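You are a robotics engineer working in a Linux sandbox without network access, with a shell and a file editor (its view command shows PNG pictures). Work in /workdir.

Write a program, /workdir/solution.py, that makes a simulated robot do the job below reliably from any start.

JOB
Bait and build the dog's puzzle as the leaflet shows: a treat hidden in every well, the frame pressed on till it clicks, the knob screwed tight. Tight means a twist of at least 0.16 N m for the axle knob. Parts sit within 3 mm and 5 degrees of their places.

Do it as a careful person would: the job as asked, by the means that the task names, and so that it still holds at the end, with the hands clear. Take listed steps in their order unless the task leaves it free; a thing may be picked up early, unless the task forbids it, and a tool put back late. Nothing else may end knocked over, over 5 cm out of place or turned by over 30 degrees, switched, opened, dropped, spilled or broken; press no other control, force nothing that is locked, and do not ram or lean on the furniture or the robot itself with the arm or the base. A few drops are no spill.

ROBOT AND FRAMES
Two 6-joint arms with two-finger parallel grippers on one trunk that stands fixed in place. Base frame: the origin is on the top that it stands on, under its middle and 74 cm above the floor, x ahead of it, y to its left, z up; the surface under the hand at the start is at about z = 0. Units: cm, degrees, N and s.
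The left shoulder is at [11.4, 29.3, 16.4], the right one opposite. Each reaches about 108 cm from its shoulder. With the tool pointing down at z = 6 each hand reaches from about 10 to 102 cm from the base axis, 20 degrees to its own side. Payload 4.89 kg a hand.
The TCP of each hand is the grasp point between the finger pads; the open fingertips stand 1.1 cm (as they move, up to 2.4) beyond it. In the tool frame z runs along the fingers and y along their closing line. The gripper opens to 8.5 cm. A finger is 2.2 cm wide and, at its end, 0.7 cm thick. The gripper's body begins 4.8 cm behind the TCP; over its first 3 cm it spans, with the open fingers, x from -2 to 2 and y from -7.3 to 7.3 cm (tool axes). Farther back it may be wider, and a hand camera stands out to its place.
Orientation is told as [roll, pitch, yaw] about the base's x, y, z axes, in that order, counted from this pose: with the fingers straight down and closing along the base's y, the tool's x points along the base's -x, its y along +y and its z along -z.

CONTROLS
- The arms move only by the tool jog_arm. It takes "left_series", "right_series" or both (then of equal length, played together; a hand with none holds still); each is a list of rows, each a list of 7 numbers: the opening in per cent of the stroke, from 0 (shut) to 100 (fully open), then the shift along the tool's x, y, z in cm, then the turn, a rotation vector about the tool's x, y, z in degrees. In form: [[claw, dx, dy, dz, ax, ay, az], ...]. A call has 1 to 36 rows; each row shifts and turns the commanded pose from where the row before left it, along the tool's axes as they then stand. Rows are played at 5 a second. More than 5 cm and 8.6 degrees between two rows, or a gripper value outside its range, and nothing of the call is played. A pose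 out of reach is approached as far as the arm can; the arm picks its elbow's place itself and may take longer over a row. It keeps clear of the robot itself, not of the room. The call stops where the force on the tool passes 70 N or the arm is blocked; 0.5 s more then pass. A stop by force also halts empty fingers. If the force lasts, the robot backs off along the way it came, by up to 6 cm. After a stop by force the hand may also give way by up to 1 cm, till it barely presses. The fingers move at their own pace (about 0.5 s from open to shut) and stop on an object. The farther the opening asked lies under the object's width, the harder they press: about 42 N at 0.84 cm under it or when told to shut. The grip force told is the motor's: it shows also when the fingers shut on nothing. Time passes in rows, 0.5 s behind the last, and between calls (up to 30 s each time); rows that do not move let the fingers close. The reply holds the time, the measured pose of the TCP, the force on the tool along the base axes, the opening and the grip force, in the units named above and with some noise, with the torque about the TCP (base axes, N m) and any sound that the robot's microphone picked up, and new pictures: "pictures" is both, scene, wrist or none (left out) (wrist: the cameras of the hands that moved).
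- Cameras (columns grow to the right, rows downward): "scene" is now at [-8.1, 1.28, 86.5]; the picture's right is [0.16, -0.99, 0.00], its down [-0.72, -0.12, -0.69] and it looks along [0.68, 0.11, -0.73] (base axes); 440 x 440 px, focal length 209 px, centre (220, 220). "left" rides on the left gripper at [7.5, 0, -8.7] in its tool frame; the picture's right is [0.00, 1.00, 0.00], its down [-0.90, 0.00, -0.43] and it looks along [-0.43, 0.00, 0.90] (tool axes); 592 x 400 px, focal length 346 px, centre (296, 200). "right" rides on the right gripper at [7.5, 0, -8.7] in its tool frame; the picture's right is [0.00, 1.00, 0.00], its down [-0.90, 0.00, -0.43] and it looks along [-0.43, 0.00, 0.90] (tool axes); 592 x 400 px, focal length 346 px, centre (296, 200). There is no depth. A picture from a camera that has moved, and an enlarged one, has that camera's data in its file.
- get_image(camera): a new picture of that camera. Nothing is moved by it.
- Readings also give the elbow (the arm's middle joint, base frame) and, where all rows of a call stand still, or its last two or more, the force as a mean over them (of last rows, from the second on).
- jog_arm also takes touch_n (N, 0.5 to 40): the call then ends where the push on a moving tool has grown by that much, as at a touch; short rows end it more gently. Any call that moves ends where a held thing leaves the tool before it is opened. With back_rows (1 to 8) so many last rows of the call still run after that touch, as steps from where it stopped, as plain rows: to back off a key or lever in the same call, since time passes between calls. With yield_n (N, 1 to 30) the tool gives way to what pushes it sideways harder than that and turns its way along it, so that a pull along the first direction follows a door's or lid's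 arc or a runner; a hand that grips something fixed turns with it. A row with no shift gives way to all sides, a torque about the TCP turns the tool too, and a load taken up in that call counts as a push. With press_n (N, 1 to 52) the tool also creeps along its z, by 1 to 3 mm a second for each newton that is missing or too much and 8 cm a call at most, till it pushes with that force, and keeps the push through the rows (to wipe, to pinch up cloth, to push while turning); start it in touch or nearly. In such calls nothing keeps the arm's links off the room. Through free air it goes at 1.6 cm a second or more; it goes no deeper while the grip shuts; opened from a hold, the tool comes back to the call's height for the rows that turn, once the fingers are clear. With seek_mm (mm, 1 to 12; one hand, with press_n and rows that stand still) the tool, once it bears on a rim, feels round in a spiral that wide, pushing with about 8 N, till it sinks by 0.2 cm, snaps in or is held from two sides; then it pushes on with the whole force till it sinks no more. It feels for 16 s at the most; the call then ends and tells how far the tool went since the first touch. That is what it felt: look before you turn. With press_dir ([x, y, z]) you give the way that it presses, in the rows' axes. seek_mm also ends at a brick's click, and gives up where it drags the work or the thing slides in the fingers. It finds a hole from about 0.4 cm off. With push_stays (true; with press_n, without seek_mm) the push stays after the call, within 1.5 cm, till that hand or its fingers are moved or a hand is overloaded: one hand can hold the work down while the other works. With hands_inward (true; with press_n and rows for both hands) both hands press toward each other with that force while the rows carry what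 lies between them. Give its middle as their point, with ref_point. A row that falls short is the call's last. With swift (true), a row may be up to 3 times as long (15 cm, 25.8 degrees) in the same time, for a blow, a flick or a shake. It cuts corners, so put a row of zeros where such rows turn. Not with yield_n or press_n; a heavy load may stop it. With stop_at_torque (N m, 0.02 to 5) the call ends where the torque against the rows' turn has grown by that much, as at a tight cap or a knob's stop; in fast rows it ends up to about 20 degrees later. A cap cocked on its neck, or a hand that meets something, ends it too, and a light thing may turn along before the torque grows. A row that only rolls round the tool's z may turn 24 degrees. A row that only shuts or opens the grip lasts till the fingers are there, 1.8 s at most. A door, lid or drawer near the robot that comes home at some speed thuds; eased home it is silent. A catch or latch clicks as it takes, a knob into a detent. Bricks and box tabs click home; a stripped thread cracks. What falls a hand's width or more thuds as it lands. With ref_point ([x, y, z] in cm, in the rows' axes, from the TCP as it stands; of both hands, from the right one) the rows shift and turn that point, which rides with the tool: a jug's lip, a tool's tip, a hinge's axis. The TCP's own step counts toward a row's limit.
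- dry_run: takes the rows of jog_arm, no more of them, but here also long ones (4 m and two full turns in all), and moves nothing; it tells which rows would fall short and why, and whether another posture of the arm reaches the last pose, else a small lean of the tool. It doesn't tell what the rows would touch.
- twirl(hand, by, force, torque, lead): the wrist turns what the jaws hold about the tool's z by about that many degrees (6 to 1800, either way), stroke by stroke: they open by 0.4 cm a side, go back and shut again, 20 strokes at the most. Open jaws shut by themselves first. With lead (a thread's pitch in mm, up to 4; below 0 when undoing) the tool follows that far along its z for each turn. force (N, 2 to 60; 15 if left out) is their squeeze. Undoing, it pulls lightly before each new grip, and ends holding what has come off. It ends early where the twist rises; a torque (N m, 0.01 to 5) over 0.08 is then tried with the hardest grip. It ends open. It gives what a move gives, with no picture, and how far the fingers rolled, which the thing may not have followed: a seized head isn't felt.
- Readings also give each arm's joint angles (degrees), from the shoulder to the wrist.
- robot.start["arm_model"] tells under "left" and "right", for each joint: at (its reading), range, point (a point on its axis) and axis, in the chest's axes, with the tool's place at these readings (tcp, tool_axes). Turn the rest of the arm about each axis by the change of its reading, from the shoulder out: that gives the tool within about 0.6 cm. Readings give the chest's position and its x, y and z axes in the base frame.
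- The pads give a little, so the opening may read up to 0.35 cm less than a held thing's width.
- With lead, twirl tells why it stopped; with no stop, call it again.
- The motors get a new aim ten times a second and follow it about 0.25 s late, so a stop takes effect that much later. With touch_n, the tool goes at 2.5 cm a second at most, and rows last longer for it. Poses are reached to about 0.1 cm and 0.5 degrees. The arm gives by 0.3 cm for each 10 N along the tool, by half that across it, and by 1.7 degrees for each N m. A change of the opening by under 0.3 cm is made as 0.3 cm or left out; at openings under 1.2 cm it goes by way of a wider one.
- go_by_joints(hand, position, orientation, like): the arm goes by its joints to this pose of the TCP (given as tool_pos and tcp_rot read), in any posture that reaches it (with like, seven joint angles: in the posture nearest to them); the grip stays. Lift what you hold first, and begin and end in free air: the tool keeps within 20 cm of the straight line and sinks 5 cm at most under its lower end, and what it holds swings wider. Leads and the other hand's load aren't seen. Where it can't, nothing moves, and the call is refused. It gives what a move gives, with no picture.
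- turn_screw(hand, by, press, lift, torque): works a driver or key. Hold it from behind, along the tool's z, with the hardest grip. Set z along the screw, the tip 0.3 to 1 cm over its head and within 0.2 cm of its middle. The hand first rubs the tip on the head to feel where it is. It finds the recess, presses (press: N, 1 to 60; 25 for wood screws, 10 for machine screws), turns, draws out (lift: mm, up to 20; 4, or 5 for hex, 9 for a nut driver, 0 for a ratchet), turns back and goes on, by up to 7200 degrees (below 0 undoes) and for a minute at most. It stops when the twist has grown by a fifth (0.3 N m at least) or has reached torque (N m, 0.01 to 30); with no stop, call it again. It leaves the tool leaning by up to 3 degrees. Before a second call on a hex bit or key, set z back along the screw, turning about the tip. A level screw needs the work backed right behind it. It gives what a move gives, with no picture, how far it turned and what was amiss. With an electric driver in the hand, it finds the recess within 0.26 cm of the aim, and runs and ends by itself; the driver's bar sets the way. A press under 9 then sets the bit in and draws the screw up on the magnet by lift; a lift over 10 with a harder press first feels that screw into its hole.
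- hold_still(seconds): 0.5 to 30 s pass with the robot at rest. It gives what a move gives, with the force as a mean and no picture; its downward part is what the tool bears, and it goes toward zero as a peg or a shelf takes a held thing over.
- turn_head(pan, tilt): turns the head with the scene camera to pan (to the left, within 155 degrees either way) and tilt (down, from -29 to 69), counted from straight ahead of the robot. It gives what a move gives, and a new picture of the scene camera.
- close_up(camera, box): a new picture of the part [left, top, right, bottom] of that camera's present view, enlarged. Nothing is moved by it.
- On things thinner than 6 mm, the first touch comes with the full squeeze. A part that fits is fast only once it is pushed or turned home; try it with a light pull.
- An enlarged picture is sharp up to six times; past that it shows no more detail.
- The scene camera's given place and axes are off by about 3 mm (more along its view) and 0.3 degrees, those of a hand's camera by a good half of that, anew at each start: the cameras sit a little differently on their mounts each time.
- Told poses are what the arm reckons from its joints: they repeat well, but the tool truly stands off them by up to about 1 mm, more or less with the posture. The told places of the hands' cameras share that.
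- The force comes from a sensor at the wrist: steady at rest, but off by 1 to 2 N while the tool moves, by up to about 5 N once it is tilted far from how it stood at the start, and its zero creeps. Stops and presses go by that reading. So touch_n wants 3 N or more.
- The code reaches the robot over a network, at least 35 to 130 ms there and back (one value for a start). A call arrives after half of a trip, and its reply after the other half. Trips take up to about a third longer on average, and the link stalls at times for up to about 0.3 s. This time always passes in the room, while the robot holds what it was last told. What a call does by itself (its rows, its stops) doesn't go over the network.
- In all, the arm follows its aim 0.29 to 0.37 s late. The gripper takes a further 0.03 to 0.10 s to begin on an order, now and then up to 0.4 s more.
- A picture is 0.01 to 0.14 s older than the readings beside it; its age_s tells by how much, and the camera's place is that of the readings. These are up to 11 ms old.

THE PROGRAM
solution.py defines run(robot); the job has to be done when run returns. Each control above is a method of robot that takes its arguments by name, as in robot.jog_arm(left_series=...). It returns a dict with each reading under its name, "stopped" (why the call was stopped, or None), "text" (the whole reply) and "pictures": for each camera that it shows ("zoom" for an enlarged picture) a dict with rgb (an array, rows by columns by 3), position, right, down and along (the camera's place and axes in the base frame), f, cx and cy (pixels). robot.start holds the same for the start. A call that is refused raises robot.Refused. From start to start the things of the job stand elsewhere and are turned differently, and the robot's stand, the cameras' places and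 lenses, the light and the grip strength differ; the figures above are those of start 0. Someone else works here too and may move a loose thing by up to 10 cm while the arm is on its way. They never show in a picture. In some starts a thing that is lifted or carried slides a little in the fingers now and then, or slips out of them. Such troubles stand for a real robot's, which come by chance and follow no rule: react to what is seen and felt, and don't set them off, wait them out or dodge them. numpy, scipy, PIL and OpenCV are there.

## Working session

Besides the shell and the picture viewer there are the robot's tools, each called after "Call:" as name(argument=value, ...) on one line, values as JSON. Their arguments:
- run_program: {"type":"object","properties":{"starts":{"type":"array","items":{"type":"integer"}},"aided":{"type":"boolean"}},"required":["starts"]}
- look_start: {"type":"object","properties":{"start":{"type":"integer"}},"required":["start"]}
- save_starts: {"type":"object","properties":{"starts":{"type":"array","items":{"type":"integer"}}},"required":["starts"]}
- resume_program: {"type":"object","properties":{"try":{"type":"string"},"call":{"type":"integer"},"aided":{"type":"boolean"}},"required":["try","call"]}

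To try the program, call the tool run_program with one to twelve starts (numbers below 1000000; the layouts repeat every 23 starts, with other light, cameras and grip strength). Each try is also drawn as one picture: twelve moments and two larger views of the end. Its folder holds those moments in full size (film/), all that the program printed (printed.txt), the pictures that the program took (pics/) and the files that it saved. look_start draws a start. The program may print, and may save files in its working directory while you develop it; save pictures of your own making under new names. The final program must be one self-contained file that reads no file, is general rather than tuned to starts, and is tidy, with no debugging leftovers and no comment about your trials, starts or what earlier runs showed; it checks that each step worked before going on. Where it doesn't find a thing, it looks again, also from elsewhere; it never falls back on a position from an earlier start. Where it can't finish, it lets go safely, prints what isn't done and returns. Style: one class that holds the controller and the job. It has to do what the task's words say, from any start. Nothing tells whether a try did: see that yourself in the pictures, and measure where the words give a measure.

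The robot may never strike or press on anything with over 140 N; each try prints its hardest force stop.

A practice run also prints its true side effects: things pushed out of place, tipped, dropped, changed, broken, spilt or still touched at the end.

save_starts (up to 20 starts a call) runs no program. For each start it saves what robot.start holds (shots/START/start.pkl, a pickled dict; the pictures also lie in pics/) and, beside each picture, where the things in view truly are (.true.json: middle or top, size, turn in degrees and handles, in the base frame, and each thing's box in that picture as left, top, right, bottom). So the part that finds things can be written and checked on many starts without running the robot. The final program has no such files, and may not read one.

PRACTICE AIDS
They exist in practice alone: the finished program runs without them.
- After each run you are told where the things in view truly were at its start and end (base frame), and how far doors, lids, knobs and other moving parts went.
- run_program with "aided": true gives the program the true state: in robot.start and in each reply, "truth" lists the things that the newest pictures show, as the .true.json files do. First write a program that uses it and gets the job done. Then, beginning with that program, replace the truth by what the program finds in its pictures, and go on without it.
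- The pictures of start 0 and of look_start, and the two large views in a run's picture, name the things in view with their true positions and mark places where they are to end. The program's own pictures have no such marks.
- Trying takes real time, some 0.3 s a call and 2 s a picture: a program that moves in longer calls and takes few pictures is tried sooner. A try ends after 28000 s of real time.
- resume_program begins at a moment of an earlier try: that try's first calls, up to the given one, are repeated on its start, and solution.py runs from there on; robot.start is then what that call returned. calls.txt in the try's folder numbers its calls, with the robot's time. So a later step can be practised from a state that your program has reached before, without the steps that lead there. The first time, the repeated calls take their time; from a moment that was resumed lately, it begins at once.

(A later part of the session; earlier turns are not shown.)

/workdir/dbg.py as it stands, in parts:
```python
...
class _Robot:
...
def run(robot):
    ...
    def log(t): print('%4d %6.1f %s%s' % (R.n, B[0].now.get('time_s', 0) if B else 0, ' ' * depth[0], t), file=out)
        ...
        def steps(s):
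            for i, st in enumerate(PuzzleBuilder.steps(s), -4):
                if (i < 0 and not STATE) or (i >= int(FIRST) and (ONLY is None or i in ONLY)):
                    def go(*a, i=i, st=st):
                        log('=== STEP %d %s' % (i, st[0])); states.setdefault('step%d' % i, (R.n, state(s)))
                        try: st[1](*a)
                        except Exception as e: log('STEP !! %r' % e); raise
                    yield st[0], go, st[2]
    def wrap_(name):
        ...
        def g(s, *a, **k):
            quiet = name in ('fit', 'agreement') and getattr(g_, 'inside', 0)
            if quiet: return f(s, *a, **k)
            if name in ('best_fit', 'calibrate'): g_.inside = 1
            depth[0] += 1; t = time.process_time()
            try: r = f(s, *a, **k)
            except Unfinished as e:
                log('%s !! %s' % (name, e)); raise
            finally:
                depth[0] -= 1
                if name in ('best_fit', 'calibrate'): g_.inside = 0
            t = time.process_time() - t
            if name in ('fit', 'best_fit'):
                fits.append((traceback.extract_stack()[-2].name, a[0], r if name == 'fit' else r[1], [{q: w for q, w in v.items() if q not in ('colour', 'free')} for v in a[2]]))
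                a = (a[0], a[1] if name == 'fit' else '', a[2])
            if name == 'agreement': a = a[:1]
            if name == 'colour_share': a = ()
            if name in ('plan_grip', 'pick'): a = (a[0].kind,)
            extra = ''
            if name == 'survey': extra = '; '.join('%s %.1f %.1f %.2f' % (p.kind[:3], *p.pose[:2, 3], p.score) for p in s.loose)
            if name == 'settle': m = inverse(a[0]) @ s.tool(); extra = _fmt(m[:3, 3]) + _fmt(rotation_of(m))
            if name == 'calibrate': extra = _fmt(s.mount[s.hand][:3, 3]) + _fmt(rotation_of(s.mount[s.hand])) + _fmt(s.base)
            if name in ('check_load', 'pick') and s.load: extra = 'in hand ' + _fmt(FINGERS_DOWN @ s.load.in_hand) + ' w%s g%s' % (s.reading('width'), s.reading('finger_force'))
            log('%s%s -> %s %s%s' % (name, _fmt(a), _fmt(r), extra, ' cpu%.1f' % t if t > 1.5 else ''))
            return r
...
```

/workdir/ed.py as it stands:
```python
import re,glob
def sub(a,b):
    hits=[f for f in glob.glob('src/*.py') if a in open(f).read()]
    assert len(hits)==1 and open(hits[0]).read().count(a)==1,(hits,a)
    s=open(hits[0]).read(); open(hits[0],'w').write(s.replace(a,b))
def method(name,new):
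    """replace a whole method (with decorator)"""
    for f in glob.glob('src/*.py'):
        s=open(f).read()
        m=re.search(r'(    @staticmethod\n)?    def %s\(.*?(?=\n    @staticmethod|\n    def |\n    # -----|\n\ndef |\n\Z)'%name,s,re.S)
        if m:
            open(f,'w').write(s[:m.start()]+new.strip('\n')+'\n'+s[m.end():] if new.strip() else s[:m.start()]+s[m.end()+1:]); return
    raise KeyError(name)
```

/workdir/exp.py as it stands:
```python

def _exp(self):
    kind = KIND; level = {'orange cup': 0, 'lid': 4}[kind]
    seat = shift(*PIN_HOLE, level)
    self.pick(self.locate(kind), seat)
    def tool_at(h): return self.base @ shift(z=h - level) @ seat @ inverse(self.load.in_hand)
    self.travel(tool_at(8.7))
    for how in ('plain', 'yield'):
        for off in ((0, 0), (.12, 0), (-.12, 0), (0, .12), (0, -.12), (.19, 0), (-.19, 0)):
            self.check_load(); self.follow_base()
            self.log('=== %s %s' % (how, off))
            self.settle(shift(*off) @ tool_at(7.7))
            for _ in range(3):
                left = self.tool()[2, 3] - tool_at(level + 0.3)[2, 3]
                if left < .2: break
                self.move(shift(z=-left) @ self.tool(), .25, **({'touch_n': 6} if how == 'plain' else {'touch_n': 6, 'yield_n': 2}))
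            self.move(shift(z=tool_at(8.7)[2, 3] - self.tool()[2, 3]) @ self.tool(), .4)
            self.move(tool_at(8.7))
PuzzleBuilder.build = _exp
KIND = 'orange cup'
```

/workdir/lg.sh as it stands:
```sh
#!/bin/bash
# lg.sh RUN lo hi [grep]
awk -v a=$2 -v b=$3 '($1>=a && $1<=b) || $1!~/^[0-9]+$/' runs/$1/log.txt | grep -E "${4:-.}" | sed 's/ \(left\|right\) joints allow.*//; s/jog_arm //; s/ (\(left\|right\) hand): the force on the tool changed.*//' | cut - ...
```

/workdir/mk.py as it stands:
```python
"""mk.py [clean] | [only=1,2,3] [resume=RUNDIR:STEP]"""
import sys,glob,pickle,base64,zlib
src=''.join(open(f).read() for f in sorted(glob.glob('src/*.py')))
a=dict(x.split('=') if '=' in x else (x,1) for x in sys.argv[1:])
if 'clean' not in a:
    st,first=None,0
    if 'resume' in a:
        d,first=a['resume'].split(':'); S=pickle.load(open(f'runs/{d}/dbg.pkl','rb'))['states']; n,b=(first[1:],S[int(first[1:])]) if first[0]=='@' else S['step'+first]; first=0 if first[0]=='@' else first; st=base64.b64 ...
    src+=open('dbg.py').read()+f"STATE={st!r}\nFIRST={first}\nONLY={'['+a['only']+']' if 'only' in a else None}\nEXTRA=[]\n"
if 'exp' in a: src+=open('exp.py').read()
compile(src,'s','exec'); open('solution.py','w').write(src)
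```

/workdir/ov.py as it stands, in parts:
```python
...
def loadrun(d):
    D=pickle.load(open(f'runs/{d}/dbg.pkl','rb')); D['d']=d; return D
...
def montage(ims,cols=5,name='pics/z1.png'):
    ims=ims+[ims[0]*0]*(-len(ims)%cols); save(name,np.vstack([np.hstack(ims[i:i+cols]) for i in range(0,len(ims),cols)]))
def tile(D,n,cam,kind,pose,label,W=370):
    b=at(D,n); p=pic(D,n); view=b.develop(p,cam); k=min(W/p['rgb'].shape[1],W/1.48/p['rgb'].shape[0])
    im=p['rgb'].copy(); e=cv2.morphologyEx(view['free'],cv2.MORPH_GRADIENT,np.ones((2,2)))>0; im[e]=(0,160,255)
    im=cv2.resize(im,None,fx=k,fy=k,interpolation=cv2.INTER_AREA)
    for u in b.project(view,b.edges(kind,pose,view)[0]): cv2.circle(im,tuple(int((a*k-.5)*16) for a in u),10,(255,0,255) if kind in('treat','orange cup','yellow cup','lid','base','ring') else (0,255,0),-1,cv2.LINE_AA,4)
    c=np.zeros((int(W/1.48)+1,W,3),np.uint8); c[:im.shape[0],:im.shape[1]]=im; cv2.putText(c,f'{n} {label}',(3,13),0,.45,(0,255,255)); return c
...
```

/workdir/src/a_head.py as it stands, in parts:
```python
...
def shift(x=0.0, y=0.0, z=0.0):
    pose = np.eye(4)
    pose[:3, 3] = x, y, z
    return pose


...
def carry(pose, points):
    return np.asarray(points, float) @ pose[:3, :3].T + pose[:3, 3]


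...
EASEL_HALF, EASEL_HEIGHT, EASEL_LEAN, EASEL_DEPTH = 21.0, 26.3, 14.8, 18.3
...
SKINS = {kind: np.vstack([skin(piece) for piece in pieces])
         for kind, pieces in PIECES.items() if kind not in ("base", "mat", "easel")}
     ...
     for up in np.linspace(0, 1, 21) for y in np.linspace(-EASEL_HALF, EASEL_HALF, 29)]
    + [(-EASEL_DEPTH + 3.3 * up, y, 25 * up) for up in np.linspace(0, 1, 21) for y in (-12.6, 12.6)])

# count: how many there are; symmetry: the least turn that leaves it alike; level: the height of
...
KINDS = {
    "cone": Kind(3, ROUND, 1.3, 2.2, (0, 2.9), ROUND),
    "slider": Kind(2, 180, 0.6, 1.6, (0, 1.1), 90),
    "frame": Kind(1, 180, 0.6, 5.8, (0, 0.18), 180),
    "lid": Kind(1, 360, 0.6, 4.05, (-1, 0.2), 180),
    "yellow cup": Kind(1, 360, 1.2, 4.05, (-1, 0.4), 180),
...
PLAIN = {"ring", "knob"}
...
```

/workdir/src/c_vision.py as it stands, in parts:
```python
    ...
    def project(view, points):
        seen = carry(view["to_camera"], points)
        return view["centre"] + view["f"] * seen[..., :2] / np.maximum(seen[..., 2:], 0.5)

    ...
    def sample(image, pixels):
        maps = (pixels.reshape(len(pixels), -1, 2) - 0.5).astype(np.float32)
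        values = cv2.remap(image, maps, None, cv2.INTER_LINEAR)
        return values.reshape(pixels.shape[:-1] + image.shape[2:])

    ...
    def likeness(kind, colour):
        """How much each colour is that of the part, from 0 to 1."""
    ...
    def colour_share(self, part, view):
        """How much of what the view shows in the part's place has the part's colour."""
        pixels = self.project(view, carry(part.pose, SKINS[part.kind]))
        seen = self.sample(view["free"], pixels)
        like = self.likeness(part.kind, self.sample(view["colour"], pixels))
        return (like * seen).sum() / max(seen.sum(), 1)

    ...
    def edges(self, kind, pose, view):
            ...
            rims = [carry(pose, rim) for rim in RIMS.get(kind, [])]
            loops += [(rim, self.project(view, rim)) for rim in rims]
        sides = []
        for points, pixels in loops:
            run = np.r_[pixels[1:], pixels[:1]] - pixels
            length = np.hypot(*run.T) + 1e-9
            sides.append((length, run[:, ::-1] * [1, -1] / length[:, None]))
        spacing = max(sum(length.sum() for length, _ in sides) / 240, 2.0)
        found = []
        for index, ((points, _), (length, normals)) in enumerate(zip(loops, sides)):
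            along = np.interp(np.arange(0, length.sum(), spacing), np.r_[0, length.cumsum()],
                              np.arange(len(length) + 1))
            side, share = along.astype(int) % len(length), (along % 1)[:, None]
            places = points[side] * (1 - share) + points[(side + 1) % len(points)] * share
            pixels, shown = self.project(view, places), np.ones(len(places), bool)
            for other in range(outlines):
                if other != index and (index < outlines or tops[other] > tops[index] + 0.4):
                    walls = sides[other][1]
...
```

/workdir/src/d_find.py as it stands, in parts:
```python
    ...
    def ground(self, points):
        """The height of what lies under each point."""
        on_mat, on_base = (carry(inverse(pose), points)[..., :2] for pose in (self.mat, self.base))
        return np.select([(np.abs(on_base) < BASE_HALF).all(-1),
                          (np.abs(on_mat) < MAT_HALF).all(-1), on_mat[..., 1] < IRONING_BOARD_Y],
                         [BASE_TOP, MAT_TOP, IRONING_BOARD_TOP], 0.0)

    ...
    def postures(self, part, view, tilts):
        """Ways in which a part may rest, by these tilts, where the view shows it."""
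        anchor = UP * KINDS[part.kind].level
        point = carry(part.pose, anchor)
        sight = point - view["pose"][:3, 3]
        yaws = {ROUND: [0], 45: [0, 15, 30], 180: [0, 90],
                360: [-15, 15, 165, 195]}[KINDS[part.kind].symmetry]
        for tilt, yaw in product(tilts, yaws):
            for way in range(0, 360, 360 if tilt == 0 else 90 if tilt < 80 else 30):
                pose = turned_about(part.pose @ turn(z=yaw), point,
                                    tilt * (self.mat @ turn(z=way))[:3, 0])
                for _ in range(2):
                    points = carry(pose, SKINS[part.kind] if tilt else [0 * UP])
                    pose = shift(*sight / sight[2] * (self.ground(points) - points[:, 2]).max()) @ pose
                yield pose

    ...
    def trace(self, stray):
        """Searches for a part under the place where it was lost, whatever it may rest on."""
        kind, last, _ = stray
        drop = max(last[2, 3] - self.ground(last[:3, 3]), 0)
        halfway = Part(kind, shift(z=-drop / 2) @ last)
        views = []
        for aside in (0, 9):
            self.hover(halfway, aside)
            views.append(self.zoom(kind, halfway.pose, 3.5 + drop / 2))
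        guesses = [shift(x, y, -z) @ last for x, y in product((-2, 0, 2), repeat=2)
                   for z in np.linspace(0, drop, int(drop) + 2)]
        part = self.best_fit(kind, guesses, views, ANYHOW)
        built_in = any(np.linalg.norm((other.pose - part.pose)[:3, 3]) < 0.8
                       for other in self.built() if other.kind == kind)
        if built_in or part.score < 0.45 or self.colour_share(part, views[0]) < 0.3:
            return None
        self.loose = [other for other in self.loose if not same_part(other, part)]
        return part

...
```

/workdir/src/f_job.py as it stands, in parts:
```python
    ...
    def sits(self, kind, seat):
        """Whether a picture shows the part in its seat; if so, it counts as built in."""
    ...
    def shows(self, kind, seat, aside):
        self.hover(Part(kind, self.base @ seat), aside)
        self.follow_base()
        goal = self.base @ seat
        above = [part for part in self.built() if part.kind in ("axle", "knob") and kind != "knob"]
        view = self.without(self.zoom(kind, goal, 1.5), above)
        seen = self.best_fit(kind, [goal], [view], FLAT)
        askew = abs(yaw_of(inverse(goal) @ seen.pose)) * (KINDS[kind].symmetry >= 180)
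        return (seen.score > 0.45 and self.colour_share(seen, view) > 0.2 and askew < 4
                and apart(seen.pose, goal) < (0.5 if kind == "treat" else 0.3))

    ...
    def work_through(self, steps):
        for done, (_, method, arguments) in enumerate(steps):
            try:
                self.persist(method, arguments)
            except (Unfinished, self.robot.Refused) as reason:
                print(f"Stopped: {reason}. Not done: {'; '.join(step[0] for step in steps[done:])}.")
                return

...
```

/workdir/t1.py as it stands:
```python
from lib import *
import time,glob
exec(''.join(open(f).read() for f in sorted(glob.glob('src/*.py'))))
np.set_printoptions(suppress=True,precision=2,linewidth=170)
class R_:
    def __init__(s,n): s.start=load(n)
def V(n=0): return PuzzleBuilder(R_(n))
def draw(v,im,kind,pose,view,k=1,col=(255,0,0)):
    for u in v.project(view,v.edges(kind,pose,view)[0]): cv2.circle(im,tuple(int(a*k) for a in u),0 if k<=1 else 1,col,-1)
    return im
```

```bash
cd /workdir && cat > e3.py <<'E'
from ed import *
method('colour_share','''
    def has_colour(self, part, view):
        """Whether the view shows the part's colour in its place; black and white tell nothing."""
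        pixels = self.project(view, carry(part.pose, SKINS[part.kind]))
        seen = self.sample(view["free"], pixels)
        like = self.likeness(part.kind, self.sample(view["colour"], pixels))
        return part.kind in PLAIN or (like * seen).sum() > 0.2 * seen.sum()
''')
sub("self.colour_share(part, views[0]) < 0.3:","not self.has_colour(part, views[0]):")
sub("self.colour_share(seen, view) > 0.2","self.has_colour(seen, view)")
sub('''    + [(-EASEL_DEPTH + 3.3 * up, y, 25 * up) for up in np.linspace(0, 1, 21) for y in (-12.6, 12.6)])''','''    + [(-EASEL_DEPTH + 3.3 * up, y, 25 * up)
       for up in np.linspace(0, 1, 21) for y in (-12.6, 12.6)])''')
sub('''        found = []
        while best.max() > (0.35 if kind == "treat" else 0.2) and len(found) < KINDS[kind].count + 3:''','''        found, least = [], 0.35 if kind == "treat" else 0.2
        while best.max() > least and len(found) < KINDS[kind].count + 3:''')
sub('''                    pose = shift(*sight / sight[2] * (self.ground(points) - points[:, 2]).max()) @ pose''','''                    sunk = (self.ground(points) - points[:, 2]).max()
                    pose = shift(*sight / sight[2] * sunk) @ pose''')
sub('''                print(f"Stopped: {reason}. Not done: {'; '.join(step[0] for step in steps[done:])}.")''','''                left = "; ".join(step[0] for step in steps[done:])
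                print(f"Stopped: {reason}. Not done: {left}.")''')
E
python3 e3.py; sed -i 's/colour_share/has_colour/g' dbg.py; cat > sm.sh <<'E'
#!/bin/bash
# sm.sh RUNNO : troubles
for d in runs/$1_*; do r=${d#runs/}; echo "--- $r $(tail -1 $d/log.txt)"; W=${W:-150} ./lg.sh $r 0 9999 "STEP !!|sits.*False|lay_down|trace|stopped|out of reach|heard|feel_h|Error" | grep -v -E "'touch_n': (4|3)|heard: snap|torque asked for" | sed 's/ rot\[[^]]*\]//; s/ T\[[^]]*\]//; s/twirl {[^}]*}/twirl/'; done
E
python3 mk.py
```

```text
(no output)
```

Call:
run_program(starts=[37,24,42,36,43,23])

```text
start 37: the program ran to its end; ended at 977 s after 840 calls; force stops 0; side effects: sniff treat broken; sniff treat broken; picture: runs/017_start37/film.png
truly, at the start (base frame, cm): swivel cup middle [49.2, -36.1, 1.8], turned -172.0 degrees; swivel cup middle [43.8, -22.5, 2.0], turned 90.0 degrees; swivel lid middle [43.8, -14.5, 1.5], turned 90.0 degrees; lock pin middle [55.5, -15.5, 5.1], turned 90.0 degrees; puzzle slider middle [49.5, 32.0, 2.4], turned 90.0 degrees; puzzle slider middle [49.5, 41.5, 2.4], turned 90.0 degrees; hiding cone middle [41.0, 29.0, 3.3], turned 90.0 degrees; hiding cone middle [42.7, 39.1, 3.3], turned -176.0 degrees; hiding cone middle [41.0, 45.4, 3.3], turned 90.0 degrees; round dog treat middle [57.8, 28.0, 1.6], turned 90.0 degrees; round dog treat middle [57.5, 34.0, 1.6], turned 90.0 degrees; round dog treat middle [49.4, 49.2, 1.6], turned -138.0 degrees; round dog treat middle [65.7, 28.4, 1.6], turned -115.0 degrees; round dog treat middle [63.8, 34.3, 1.6], turned 90.0 degrees; round dog treat middle [63.1, 48.3, 1.6], turned 68.0 degrees; axle knob middle [57.1, -36.3, 1.3], turned 27.0 degrees
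truly, at the end (base frame, cm): swivel cup middle [48.7, -1.0, 4.2], turned 90.0 degrees; swivel cup middle [43.8, -22.5, 2.0], turned 90.0 degrees; swivel lid middle [43.8, -14.5, 1.5], turned 90.0 degrees; spacer ring middle [35.4, -23.6, 1.1], turned 151.0 degrees; lock pin middle [55.5, -15.5, 5.1], turned 90.0 degrees; puzzle slider middle [45.1, 8.0, 4.6], turned 90.0 degrees; puzzle slider middle [55.0, 8.0, 4.6], turned 90.0 degrees; hiding cone middle [55.8, 16.2, 4.8], turned 91.0 degrees; hiding cone middle [50.0, 18.8, 4.8], turned 154.0 degrees; hiding cone middle [44.2, 16.2, 4.8], turned 45.0 degrees; round dog treat middle [57.5, 34.0, 1.6], turned 90.0 degrees; round dog treat middle [34.8, 35.0, 1.3], turned 87.0 degrees; axle knob middle [57.1, -36.3, 1.3], turned 27.0 degrees; slider frame middle [50.0, 8.0, 4.4], turned 90.0 degrees; dog puzzle leaflet middle [21.9, 14.8, 13.3], turned 88.0 degrees; dog puzzle base middle [50.0, 8.0, 5.7], turned 90.0 degrees
Stopped: the fingers have missed the treat. Not done: a treat in the orange cup; the yellow cup; a treat in the yellow cup; the lid; the spacer ring; the knob; the lock pin.

start 24: the program ran to its end; ended at 564 s after 492 calls; force stops 0; side effects: none; picture: runs/017_start24/film.png
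truly, at the start (base frame, cm): swivel cup middle [42.1, -35.1, 2.0], turned -104.0 degrees; swivel cup middle [43.8, -27.5, 2.0], turned 90.0 degrees; swivel lid middle [45.7, -18.5, 1.5], turned 66.0 degrees; spacer ring middle [46.3, -42.1, 0.4], turned 106.0 degrees; lock pin middle [55.5, -20.5, 5.1], turned 90.0 degrees; puzzle slider middle [49.7, 28.6, 2.4], turned -151.0 degrees; puzzle slider middle [36.8, 28.3, 2.4], turned 37.0 degrees; hiding cone middle [34.9, 8.9, 3.0], turned 95.0 degrees; hiding cone middle [37.6, 35.9, 3.3], turned -58.0 degrees; hiding cone middle [43.0, 43.8, 3.3], turned -169.0 degrees; round dog treat middle [49.2, 47.2, 1.3], turned 180.0 degrees; round dog treat middle [57.5, 29.0, 1.6], turned 90.0 degrees; round dog treat middle [57.2, 35.0, 1.6], turned 90.0 degrees; round dog treat middle [35.1, 43.8, 1.1], turned 113.0 degrees; round dog treat middle [63.8, 29.3, 1.6], turned 90.0 degrees; round dog treat middle [69.8, 43.4, 1.6], turned -71.0 degrees
truly, at the end (base frame, cm): swivel cup middle [42.1, -35.1, 2.0], turned -104.0 degrees; swivel cup middle [43.8, -27.5, 2.0], turned 90.0 degrees; swivel lid middle [45.7, -18.5, 1.5], turned 66.0 degrees; lock pin middle [55.5, -20.5, 5.1], turned 90.0 degrees; puzzle slider middle [45.0, 3.0, 4.6], turned -90.0 degrees; puzzle slider middle [55.1, 3.0, 4.6], turned 90.0 degrees; hiding cone middle [43.0, 23.1, 3.3], turned 156.0 degrees; hiding cone middle [37.6, 35.9, 3.3], turned -58.0 degrees; hiding cone middle [43.0, 43.8, 3.3], turned -169.0 degrees; round dog treat middle [51.6, -6.0, 2.4], turned -77.0 degrees; round dog treat middle [55.8, 11.2, 2.4], turned 75.0 degrees; round dog treat middle [44.1, 11.3, 2.4], turned 60.0 degrees; round dog treat middle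 [58.4, 46.6, 1.3], turned 173.0 degrees; round dog treat middle [50.0, 13.8, 2.4], turned 75.0 degrees; slider frame middle [50.0, 3.0, 4.4], turned 90.0 degrees; dog puzzle base middle [50.0, 3.0, 5.7], turned 90.0 degrees
Stopped: the arm was stopped on its way. Not done: a cone over its well; a cone over its well; a cone over its well; the orange cup; a treat in the orange cup; the yellow cup; a treat in the yellow cup; the lid; the spacer ring; the knob; the lock pin.
Stopped: the arm was stopped on its way. Not done: tidying up.

start 42: the program ran to its end; ended at 1279 s after 914 calls; force stops 0; side effects: none; picture: runs/017_start42/film.png
truly, at the start (base frame, cm): swivel cup middle [37.9, -46.0, 1.9], turned -178.0 degrees; swivel cup middle [43.8, -32.5, 2.0], turned 90.0 degrees; swivel lid middle [46.8, -25.2, 1.5], turned -97.0 degrees; spacer ring middle [55.6, -45.6, 1.1], turned 162.0 degrees; lock pin middle [55.5, -25.5, 5.1], turned 90.0 degrees; puzzle slider middle [49.5, 22.0, 2.4], turned 90.0 degrees; puzzle slider middle [48.0, 29.2, 2.4], turned -14.0 degrees; hiding cone middle [41.8, 21.2, 3.3], turned -69.0 degrees; hiding cone middle [39.3, 29.2, 3.3], turned -28.0 degrees; hiding cone middle [40.9, 38.2, 3.3], turned -107.0 degrees; round dog treat middle [50.7, 15.9, 1.6], turned 52.0 degrees; round dog treat middle [57.5, 24.0, 1.6], turned 90.0 degrees; round dog treat middle [57.2, 30.0, 1.6], turned 90.0 degrees; round dog treat middle [55.1, 38.8, 1.6], turned -178.0 degrees; round dog treat middle [70.9, -2.5, 1.1], turned -118.0 degrees; round dog treat middle [63.8, 24.3, 1.6], turned 90.0 degrees
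truly, at the end (base frame, cm): swivel cup middle [48.5, -11.0, 4.2], turned 90.0 degrees; swivel cup middle [48.5, -11.0, 6.2], turned 89.0 degrees; swivel lid middle [48.5, -11.0, 7.7], turned 89.0 degrees; spacer ring middle [44.7, -10.9, 8.6], turned -68.0 degrees; lock pin middle [48.2, -11.0, 6.3], turned 105.0 degrees; puzzle slider middle [45.0, -2.0, 4.6], turned 90.0 degrees; puzzle slider middle [55.0, -2.0, 4.6], turned -90.0 degrees; hiding cone middle [55.8, 6.3, 4.8], turned -84.0 degrees; hiding cone middle [50.0, 8.8, 4.8], turned -43.0 degrees; hiding cone middle [44.3, 6.2, 4.8], turned -152.0 degrees; round dog treat middle [51.5, -11.1, 6.4], turned 21.0 degrees; axle knob middle [44.7, -11.0, 10.2], turned -102.0 degrees; slider frame middle [50.0, -2.0, 4.4], turned -90.0 degrees; dog puzzle leaflet middle [21.4, -0.1, 13.3], turned 85.0 degrees

start 36: the program ran to its end; ended at 1406 s after 1076 calls; force stops 0; side effects: none; picture: runs/017_start36/film.png
truly, at the start (base frame, cm): swivel cup middle [43.8, -30.5, 2.0], turned 90.0 degrees; swivel cup middle [32.7, -18.6, 1.6], turned -77.0 degrees; swivel lid middle [46.4, -14.7, 1.5], turned -84.0 degrees; lock pin middle [55.5, -15.5, 5.1], turned 90.0 degrees; puzzle slider middle [49.1, 35.6, 2.4], turned -102.0 degrees; puzzle slider middle [50.0, 42.8, 2.4], turned -58.0 degrees; hiding cone middle [40.0, 27.6, 3.3], turned -14.0 degrees; hiding cone middle [41.6, 35.5, 3.3], turned 155.0 degrees; hiding cone middle [33.7, 47.3, 2.8], turned -4.0 degrees; round dog treat middle [69.9, 50.5, 1.6], turned -100.0 degrees; round dog treat middle [57.5, 34.0, 1.6], turned 90.0 degrees; round dog treat middle [57.2, 40.0, 1.6], turned 90.0 degrees; round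 dog treat middle [57.8, 46.0, 1.6], turned 90.0 degrees; round dog treat middle [63.8, 34.3, 1.6], turned 90.0 degrees; round dog treat middle [46.6, 49.3, 1.6], turned -97.0 degrees; round dog treat middle [34.7, 39.2, 0.6], turned -111.0 degrees
truly, at the end (base frame, cm): swivel cup middle [48.5, -1.1, 4.2], turned 90.0 degrees; swivel cup middle [48.4, -1.1, 6.2], turned 89.0 degrees; swivel lid middle [48.4, -1.1, 7.7], turned 89.0 degrees; spacer ring middle [44.7, -1.1, 8.6], turned 163.0 degrees; lock pin middle [48.1, -1.1, 6.3], turned 107.0 degrees; puzzle slider middle [44.8, 8.0, 4.6], turned -90.0 degrees; puzzle slider middle [54.8, 8.0, 4.6], turned -90.0 degrees; hiding cone middle [55.6, 16.2, 4.8], turned -28.0 degrees; hiding cone middle [49.9, 18.8, 4.8], turned 126.0 degrees; hiding cone middle [44.1, 16.1, 4.8], turned -9.0 degrees; round dog treat middle [51.2, -1.1, 6.4], turned 121.0 degrees; axle knob middle [44.7, -1.1, 10.2], turned 47.0 degrees; slider frame middle [49.9, 7.9, 4.4], turned 90.0 degrees; dog puzzle leaflet middle [19.0, 12.3, 13.3], turned 87.0 degrees; dog puzzle base middle [49.9, 7.9, 5.7], turned 90.0 degrees

start 43: the program ran to its end; ended at 1185 s after 841 calls; force stops 0; side effects: none; picture: runs/017_start43/film.png
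truly, at the start (base frame, cm): swivel cup middle [43.8, -25.5, 2.0], turned 90.0 degrees; swivel cup middle [43.8, -17.5, 2.0], turned 90.0 degrees; swivel lid middle [32.3, -18.8, 0.5], turned 160.0 degrees; spacer ring middle [55.5, -18.0, 1.4], turned 90.0 degrees; lock pin middle [55.5, -10.5, 5.1], turned 90.0 degrees; puzzle slider middle [50.5, 36.7, 2.4], turned 98.0 degrees; hiding cone middle [31.6, 38.5, 2.3], turned -19.0 degrees; hiding cone middle [50.4, 53.6, 3.3], turned 143.0 degrees; hiding cone middle [40.2, 40.8, 3.3], turned -44.0 degrees; round dog treat middle [39.6, 52.7, 1.6], turned 103.0 degrees; round dog treat middle [36.9, 47.7, 1.6], turned 11.0 degrees; round dog treat middle [63.8, 39.3, 1.6], turned 90.0 degrees; round dog treat middle [64.1, 51.3, 1.6], turned 90.0 degrees; axle knob middle [53.9, -28.1, 2.1], turned -160.0 degrees; slider frame middle [64.5, -17.0, 1.5], turned 180.0 degrees; dog puzzle leaflet middle [19.3, 10.2, 13.3], turned 88.0 degrees
truly, at the end (base frame, cm): swivel cup middle [48.4, 3.9, 4.2], turned 89.0 degrees; swivel cup middle [48.4, 3.9, 6.2], turned 89.0 degrees; swivel lid middle [48.4, 3.9, 7.7], turned 89.0 degrees; lock pin middle [48.1, 3.9, 6.3], turned 107.0 degrees; puzzle slider middle [44.9, 12.9, 4.6], turned 90.0 degrees; puzzle slider middle [54.9, 12.9, 4.6], turned 90.0 degrees; hiding cone middle [50.0, 23.7, 4.8], turned -50.0 degrees; hiding cone middle [44.2, 21.2, 4.8], turned 98.0 degrees; hiding cone middle [55.7, 21.1, 4.8], turned -59.0 degrees; round dog treat middle [51.3, 4.1, 6.4], turned -178.0 degrees; axle knob middle [44.7, 4.0, 10.2], turned -154.0 degrees; slider frame middle [49.9, 13.0, 4.4], turned 90.0 degrees; dog puzzle leaflet middle [18.4, 10.3,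 13.3], turned 88.0 degrees; dog puzzle base middle [49.9, 13.0, 5.7], turned 90.0 degrees; baiting board middle [53.0, 13.0, 1.6], turned 90.0 degrees

start 23: the program ran to its end; ended at 1203 s after 852 calls; force stops 0; side effects: none; picture: runs/017_start23/film.png
truly, at the start (base frame, cm): swivel cup middle [43.8, -30.5, 2.0], turned 90.0 degrees; swivel cup middle [43.8, -22.5, 2.0], turned 90.0 degrees; swivel lid middle [40.9, -16.1, 1.5], turned -87.0 degrees; spacer ring middle [60.1, -35.6, 1.1], turned -61.0 degrees; lock pin middle [55.5, -15.5, 5.1], turned 90.0 degrees; puzzle slider middle [50.4, 34.8, 2.4], turned -125.0 degrees; puzzle slider middle [49.5, 41.5, 2.4], turned 90.0 degrees; hiding cone middle [38.4, 29.0, 3.3], turned -175.0 degrees; hiding cone middle [42.2, 35.8, 3.3], turned 124.0 degrees; round dog treat middle [57.8, 28.0, 1.6], turned 90.0 degrees; round dog treat middle [59.6, 48.0, 1.6], turned 103.0 degrees; round dog treat middle [52.4, 49.1, 1.6], turned -140.0 degrees; round dog treat middle [70.9, 41.3, 1.1], turned 7.0 degrees; round dog treat middle [63.8, 34.3, 1.6], turned 90.0 degrees; round dog treat middle [64.4, 40.3, 1.6], turned 90.0 degrees; round dog treat middle [66.2, 48.1, 1.6], turned 36.0 degrees
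truly, at the end (base frame, cm): swivel cup middle [48.5, -1.0, 4.2], turned 90.0 degrees; swivel cup middle [48.4, -1.0, 6.2], turned 89.0 degrees; swivel lid middle [48.5, -1.1, 7.7], turned 89.0 degrees; spacer ring middle [44.7, -1.0, 8.6], turned 53.0 degrees; lock pin middle [48.1, -1.0, 6.3], turned 105.0 degrees; puzzle slider middle [44.9, 8.0, 4.6], turned -90.0 degrees; puzzle slider middle [55.0, 7.9, 4.6], turned 90.0 degrees; hiding cone middle [55.8, 16.2, 4.8], turned 171.0 degrees; hiding cone middle [50.0, 18.8, 4.8], turned 93.0 degrees; hiding cone middle [44.1, 16.2, 4.8], turned 112.0 degrees; round dog treat middle [51.5, -1.2, 6.4], turned -15.0 degrees; axle knob middle [44.7, -1.0, 10.2], turned 31.0 degrees; slider frame middle [49.9, 8.0, 4.4], turned 90.0 degrees; dog puzzle leaflet middle [22.7, 2.4, 13.3], turned 90.0 degrees; dog puzzle base middle [49.9, 8.0, 5.7], turned 90.0 degrees
```

```bash
cd /workdir
./sm.sh 017 | cut -c1-170
```

```text
--- 017_start23  852 1202.7 END
 379  451.6  * {} pos[49.99, 8.05, 7.12] F[0.4, 0.3, -0.3] w4.0 g0.0 stopped in row 3 (right hand): the held 
 700  837.4 STEP !! Setback('the ring is askew in the fingers')
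 704  844.6  lay_down !! the ring has slipped from the fingers
 718  856.3 sits(ring <-5.20 -9.00 5.00 y0.0 t0.0>) -> False 
 728  864.8  trace((ring <61.02 -30.02 1.76 y-179.6 t0.2> 1.00)) -> (ring <60.84 -30.03 1.00 y-179.4 t1.3> 0.86)  cpu1.5
 791 1082.8  * twirl pos[44.7, -1.0, 11.84] F[0.1, 0.5, -1
 796 1131.7  feel_height(<44.77 -1.05 11.25 y0.1 t0.0>) -> 0.14 
--- 017_start24  492  564.0 END
 236  267.8 STEP !! Setback('the treat is askew in the fingers')
 243  277.1 lay_down() -> None 
 296  336.9 STEP !! Setback('the treat is askew in the fingers')
 302  346.9 lay_down() -> None 
 441  510.9  * {} pos[50.02, 2.94, 7.15] F[0.7, -0.2, 2.8] w3.89 g0.5 stopped in row 2 (right hand): the held 
 471  539.5 STEP !! Setback('the cone is askew in the fingers')
 477  549.0 lay_down() -> None 
 478  549.0  * {} pos[43.94, 24.98, 23.05] F[1.8, 0.3, -1.3] w3.44 g0.1 right hand out of reach, approache
 478  550.5  locate !! the arm was stopped on its way
 478  550.5 STEP !! Setback('the arm was stopped on its way')
 479  550.5  * {} pos[43.83, 24.97, 24.53] F[1.6, 0.1, 0.4] w3.44 g0.0 right hand out of reach, approached
 479  551.5  locate !! the arm was stopped on its way
 479  551.5 STEP !! Setback('the arm was stopped on its way')
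 480  551.5  * {} pos[43.6, 24.99, 25.63] F[1.7, 0.0, 0.6] w3.44 g0.1 right hand out of reach, approached as 
 480  552.9  locate !! the arm was stopped on its way
 480  552.9 STEP !! Setback('the arm was stopped on its way')
 481  552.9  * {} pos[43.14, 24.9, 27.35] F[1.3, -0.8, 0.8] w3.44 g0.1 right hand out of reach, approached 
 481  554.2  locate !! the arm was stopped on its way
 481  554.2 STEP !! Setback('the arm was stopped on its way')
 482  554.2  * {} pos[42.93, 24.85, 27.83] F[1.5, 0.6, 0.5] w3.44 g0.0 right hand out of reach, approached
 482  555.1  locate !! the arm was stopped on its way
 482  555.1 STEP !! Setback('the arm was stopped on its way')
 483  555.1  * {} pos[42.88, 24.74, 28.23] F[1.1, 0.4, 0.7] w3.44 g0.0 right hand out of reach, approached
 483  556.0  locate !! the arm was stopped on its way
 483  556.0 STEP !! Setback('the arm was stopped on its way')
 484  556.0  * {} pos[42.86, 24.59, 28.58] F[1.4, 0.3, 0.3] w3.44 g0.2 right hand out of reach, approached
 484  556.9  locate !! the arm was stopped on its way
 484  556.9 STEP !! Setback('the arm was stopped on its way')
 485  556.9 * {} pos[42.91, 24.47, 28.94] F[1.9, -0.1, 0.0] w3.44 g0.1 right hand out of reach, approached 
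 486  557.8 * {} pos[42.78, 24.29, 29.71] F[1.4, 0.2, 0.3] w3.44 g0.1 right hand out of reach, approached 
 487  558.6 * {} pos[42.77, 24.22, 30.09] F[1.5, 0.0, -0.1] w3.44 g0.0 right hand out of reach, approached 
 488  559.5 * {} pos[42.64, 24.12, 30.48] F[1.8, 0.1, 0.2] w3.44 g0.0 right hand out of reach, approached 
 489  560.5 * {} pos[42.65, 24.01, 30.78] F[1.3, 0.3, 0.3] w3.44 g0.1 right hand out of reach, approached 
 490  561.3 * {} pos[42.56, 23.94, 31.2] F[1.2, 0.1, 0.2] w3.44 g0.0 right hand out of reach, approached a
 491  562.2 * {} pos[42.53, 23.8, 31.56] F[1.7, -0.2, 0.5] w3.44 g0.1 right hand out of reach, approached as
 492  563.1 * {} pos[42.42, 23.7, 31.98] F[1.4, 0.0, 0.3] w3.44 g0.0 right hand out of reach, approached as 
--- 017_start36 1076 1405.8 END
  61   78.4 lay_down() -> None  cpu1.6
 147  187.8 STEP !! Setback("the treat isn't where it was")
 402  471.9  * {} pos[49.94, 8.05, 14.27] F[-0.3, -0.4, 0.5] w4.84 g0.1 stopped in row 12 (right hand): the
 402  474.9 STEP !! Setback('the frame has slipped from the fingers')
 414  485.3  trace((frame <49.96 8.00 12.17 y-0.1 t0.2> 1.00)) -> None  cpu2.4
 460  543.5  * {} pos[50.0, 7.96, 7.56] F[-1.0, -0.5, -0.2] w3.96 g0.1 stopped in row 4 (right hand): the he
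 589  649.7 STEP !! Setback('the cone is askew in the fingers')
 595  658.2 lay_down() -> None 
 650  717.8 STEP !! Setback('the orange cup is askew in the fingers')
 657  729.5 lay_down() -> None 
 715  804.2  * {} pos[54.6, 13.35, 11.45] F[0.5, 0.6, -0.8] w2.2 g0.0 stopped in row 11 (left hand): the hel
 715  806.9 STEP !! Setback('the treat has slipped from the fingers')
 729  817.4 sits(treat <1.60 -9.00 0.60 y0.0 t0.0>) -> False 
 739  824.5  trace((treat <54.61 13.33 8.67 y-32.7 t0.4> 1.00)) -> None  cpu1.7
 820  915.9 sits(treat <1.60 -9.00 2.60 y0.0 t0.0>) -> False 
 848  950.2 STEP !! Setback('the treat is askew in the fingers')
 854  961.0 lay_down() -> None 
 866  969.9 sits(treat <1.60 -9.00 2.60 y0.0 t0.0>) -> False 
 926 1037.0  * {'touch_n': 6, 'yield_n': 2} pos[47.41, -0.94, 9.94] F[-0.3, 0.4, 0.0] w4.08 g34.8 stopped i
1004 1267.0  * twirl pos[44.71, -1.06, 11.61] F[-1.3, -0.2
1009 1314.9  feel_height(<44.78 -1.01 11.25 y0.2 t0.1>) -> 0.12 
--- 017_start37  840  977.2 END
 155  190.2  * {} pos[57.54, 34.03, 3.65] F[0.2, 0.1, 0.2] w2.28 g0.0 stopped in row 2 (left hand): the held th
 157  195.2 STEP !! Setback('the fingers have missed the treat')
 211  249.0  * {'touch_n': 5} pos[33.71, 34.2, 3.49] F[0.3, 0.3, 0.3] w4.05 g0.0 left hand out of reach, appro
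 212  252.2 STEP !! Setback('something is in the way of the treat')
 300  355.0 STEP !! Setback('the treat is askew in the fingers')
 307  367.6 lay_down() -> None 
 427  509.3  * {} pos[64.57, -21.9, 6.08] F[-0.1, 0.3, 0.2] w4.84 g0.2 stopped in row 3 (right hand): the 
 427  510.9 STEP !! Setback('the frame has slipped from the fingers')
 439  522.8  trace((frame <64.53 -21.90 3.98 y90.0 t0.3> 1.00)) -> (frame <65.26 -22.06 1.01 y88.1 t0.6> 0.73)  cpu1.9
 657  792.6 STEP !! Setback('something is in the way of the treat')
 680  810.8  * {} pos[34.09, 34.31, 3.1] F[0.4, -0.5, -0.3] w2.24 g0.1 stopped in row 2 (left hand): the held t
 682  815.5 STEP !! Setback('the fingers have missed the treat')
 705  838.5 STEP !! Setback('the fingers have missed the treat')
 728  860.3 STEP !! Setback('the fingers have missed the treat')
 753  882.6 STEP !! Setback('the fingers have missed the treat')
 777  905.9 STEP !! Setback('the fingers have missed the treat')
 801  927.7 STEP !! Setback('the fingers have missed the treat')
 825  950.0 STEP !! Setback('the fingers have missed the treat')
--- 017_start42  914 1278.7 END
  77   94.0  * {'touch_n': 5} pos[50.62, 15.89, 4.43] F[0.1, 0.3, -0.3] w4.04 g0.0 stopped in row 8
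  78   97.3 STEP !! Setback('something is in the way of the treat')
 106  122.2 STEP !! Setback('the treat is askew in the fingers')
 112  136.2 lay_down() -> None 
 421  488.4  * {} pos[50.17, -1.93, 7.19] F[-0.7, -0.6, 1.5] w4.0 g0.2 stopped in row 3 (right hand): the held
 555  641.3 STEP !! Setback('the orange cup is askew in the fingers')
 561  651.4 lay_down() -> None 
 774  912.5 STEP !! Setback('the ring is askew in the fingers')
 780  922.8 lay_down() -> None 
 856 1182.7  * twirl pos[44.73, -11.01, 11.97] F[-1.3, 0.0
 861 1213.2  feel_height(<44.84 -11.01 11.22 y0.2 t0.1>) -> 0.21 
--- 017_start43  841 1184.7 END
 119  149.3 STEP !! Setback("the treat isn't where it was")
 395  470.1  * {} pos[50.15, 13.02, 7.14] F[-0.1, 1.2, 1.0] w3.88 g0.2 stopped in row 5 (right hand): the hel
 770 1048.8  * twirl pos[44.79, 4.03, 12.06] F[-0.2, 0.6,
 775 1095.5  feel_height(<44.88 3.95 11.25 y0.4 t0.0>) -> 0.12 
```

```bash
cd /workdir && W=260 ./lg.sh 017_start37 143 157 | sed 's/-> None //' | grep -v -E "agreement|fit\(base"; echo ...;  W=260 ./lg.sh 017_start37 640 705 | grep -v -E "agreement|fit\(base|best_fit|dry"; grep -E "pick\(treat" runs/017_start37/log.txt | cut -c1-120
```

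```text
 147  180.9   best_fit(treat  (V147)) -> (treat <57.56 34.02 0.98 y1.2 t0.0> 0.95) 
 147  180.9  measure((treat <57.70 33.96 1.00 y-0.1 t0.0> 0.78)) -> (treat <57.56 34.02 0.98 y1.2 t0.0> 0.95) 
 147  180.9 locate(treat) -> (treat <57.56 34.02 0.98 y1.2 t0.0> 0.95)  cpu1.6
 148  180.9  plan_grip(treat) -> (<57.56 34.02 0.98 y0.0 t0.0> <0.00 0.00 2.69 y0.0 t0.0> 4.10) 
 152  186.8  fit(treat <57.56 34.02 0.98 y0.0 t0.0> (V152)) -> <57.57 34.02 0.97 y0.0 t0.0> 
 154  187.8  * {'touch_n': 5} pos[57.55, 34.04, 3.62] rot[0.2, 0.0, 0.2] F[0.2, 0.5, 0.3] T[-0.03, 0.02, 0.03] w4.12 g0.1 
 155  190.2  * {} pos[57.54, 34.03, 3.65] rot[0.1, 0.0, 0.2] F[0.2, 0.1, 0.2] T[0.03, 0.04, 0.02] w2.28 g0.0 stopped in row 2 (left hand): the held thing left the tool; the commanded pose is now the measured one
 157  195.2  pick !! the fingers have missed the treat
 157  195.2 STEP !! Setback('the fingers have missed the treat')
 157  195.2 === STEP 2 a treat in a cone's well
...
 647  782.2  measure((treat <34.70 34.32 1.00 y-0.1 t0.0> 0.57)) -> (treat <34.21 34.23 1.21 y-26.3 t92.0> 0.81)  cpu2.0
 647  782.2 locate(treat) -> (treat <34.21 34.23 1.21 y-26.3 t92.0> 0.81)  cpu5.8
 650  782.2  plan_grip(treat) -> (<35.41 34.29 1.17 y-177.1 t88.0> <-1.69 0.00 1.69 y180.0 t100.0> 4.10) 
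 654  788.0  fit(treat <35.41 34.29 1.17 y-177.1 t88.0> (V654)) -> <35.44 34.28 1.17 y-177.1 t88.3> 
 656  789.1  * {'touch_n': 5} pos[33.69, 34.22, 3.18] rot[0.4, -8.3, 2.8] F[0.0, -1.1, -0.1] T[0.18, 0.0, 0.02] w4.07 g0.0 
 657  792.6  pick !! something is in the way of the treat
 657  792.6 STEP !! Setback('something is in the way of the treat')
 657  792.6 === STEP 13 a treat in the orange cup
 668  801.1  measure((treat <34.70 34.32 1.00 y-0.1 t0.0> 0.57)) -> (treat <34.17 34.20 1.31 y-27.7 t91.3> 0.86)  cpu2.3
 668  801.1 locate(treat) -> (treat <34.17 34.20 1.31 y-27.7 t91.3> 0.86)  cpu3.0
 673  801.1  plan_grip(treat) -> (<35.37 34.26 1.28 y-176.8 t88.7> <-1.79 0.00 1.30 y180.0 t90.0> 4.10) 
 677  807.4  fit(treat <35.37 34.26 1.28 y-176.8 t88.7> (V677)) -> <35.35 34.28 1.27 y-176.8 t89.0> 
 679  808.4  * {'touch_n': 5} pos[34.1, 34.19, 3.1] rot[0.0, 0.9, 2.9] F[-0.1, 0.0, -0.5] T[0.01, 0.01, 0.0] w4.07 g0.1 
 680  810.8  * {} pos[34.09, 34.31, 3.1] rot[0.0, 0.8, 2.9] F[0.4, -0.5, -0.3] T[0.09, 0.08, 0.02] w2.24 g0.1 stopped in row 2 (left hand): the held thing left the tool; the commanded pose is now the measured one
 682  815.5  pick !! the fingers have missed the treat
 682  815.5 STEP !! Setback('the fingers have missed the treat')
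 682  815.5 === STEP 13 a treat in the orange cup
 693  824.3  measure((treat <34.70 34.32 1.00 y-0.1 t0.0> 0.52)) -> (treat <34.23 34.52 1.19 y42.1 t93.0> 0.58)  cpu2.7
 693  824.3 locate(treat) -> (treat <34.23 34.52 1.19 y42.1 t93.0> 0.58)  cpu3.5
 696  824.3  plan_grip(treat) -> (<35.43 34.48 1.13 y178.0 t87.0> <-1.69 0.00 1.69 y180.0 t100.0> 4.10) 
 700  830.8  fit(treat <35.43 34.48 1.13 y178.0 t87.0> (V700)) -> <35.44 34.42 1.12 y178.0 t87.0> 
 702  831.8  * {'touch_n': 5} pos[33.79, 34.52, 2.93] rot[0.1, -7.3, -2.0] F[-0.1, -0.4, -0.3] T[0.06, -0.03, 0.06] w4.16 g0.0 
 705  838.5  pick !! the fingers have missed the treat
 705  838.5 STEP !! Setback('the fingers have missed the treat')
 705  838.5 === STEP 13 a treat in the orange cup
  89  122.6 pick(treat) -> None in hand <0.08 -0.02 -2.72 y0.3 t0.3> w2.44 g9.4
 122  156.7 pick(treat) -> None in hand <-0.03 -0.00 -2.66 y0.1 t0.1> w2.48 g7.5
 172  211.2 pick(treat) -> None in hand <0.02 -0.01 -2.72 y-0.1 t0.2> w2.44 g9.7
 227  269.1 pick(treat) -> None in hand <0.04 -0.02 -2.63 y-30.2 t0.1> w2.39 g9.3
 261  309.1 pick(treat) -> None in hand <-0.02 0.04 -2.67 y-15.0 t0.4> w2.44 g7.1
 300  355.0 pick(treat) -> None in hand <1.20 -0.04 -2.60 y-179.9 t40.2> w2.44 g9.6
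 322  384.7 pick(treat) -> None in hand <-0.03 0.01 -2.73 y-15.0 t0.3> w2.44 g10.0
```

```bash
cd /workdir && python3 - <<'E'
from ov import *
D=loadrun('017_start37'); ims=[]
for who,kind,pose,views in D['fits']:
    if kind=='treat' and who in('measure','pick'):
        for v in views:
            if v['n'] in range(143,156) or v['n'] in range(195,212) or v['n'] in range(640,705): ims.append((v['n'],(D,v['n'],v['cam'],kind,pose,who)))
ims=list(dict(ims).values())
montage([tile(*i) for i in ims],4)
E
```

```text
(no output)
```

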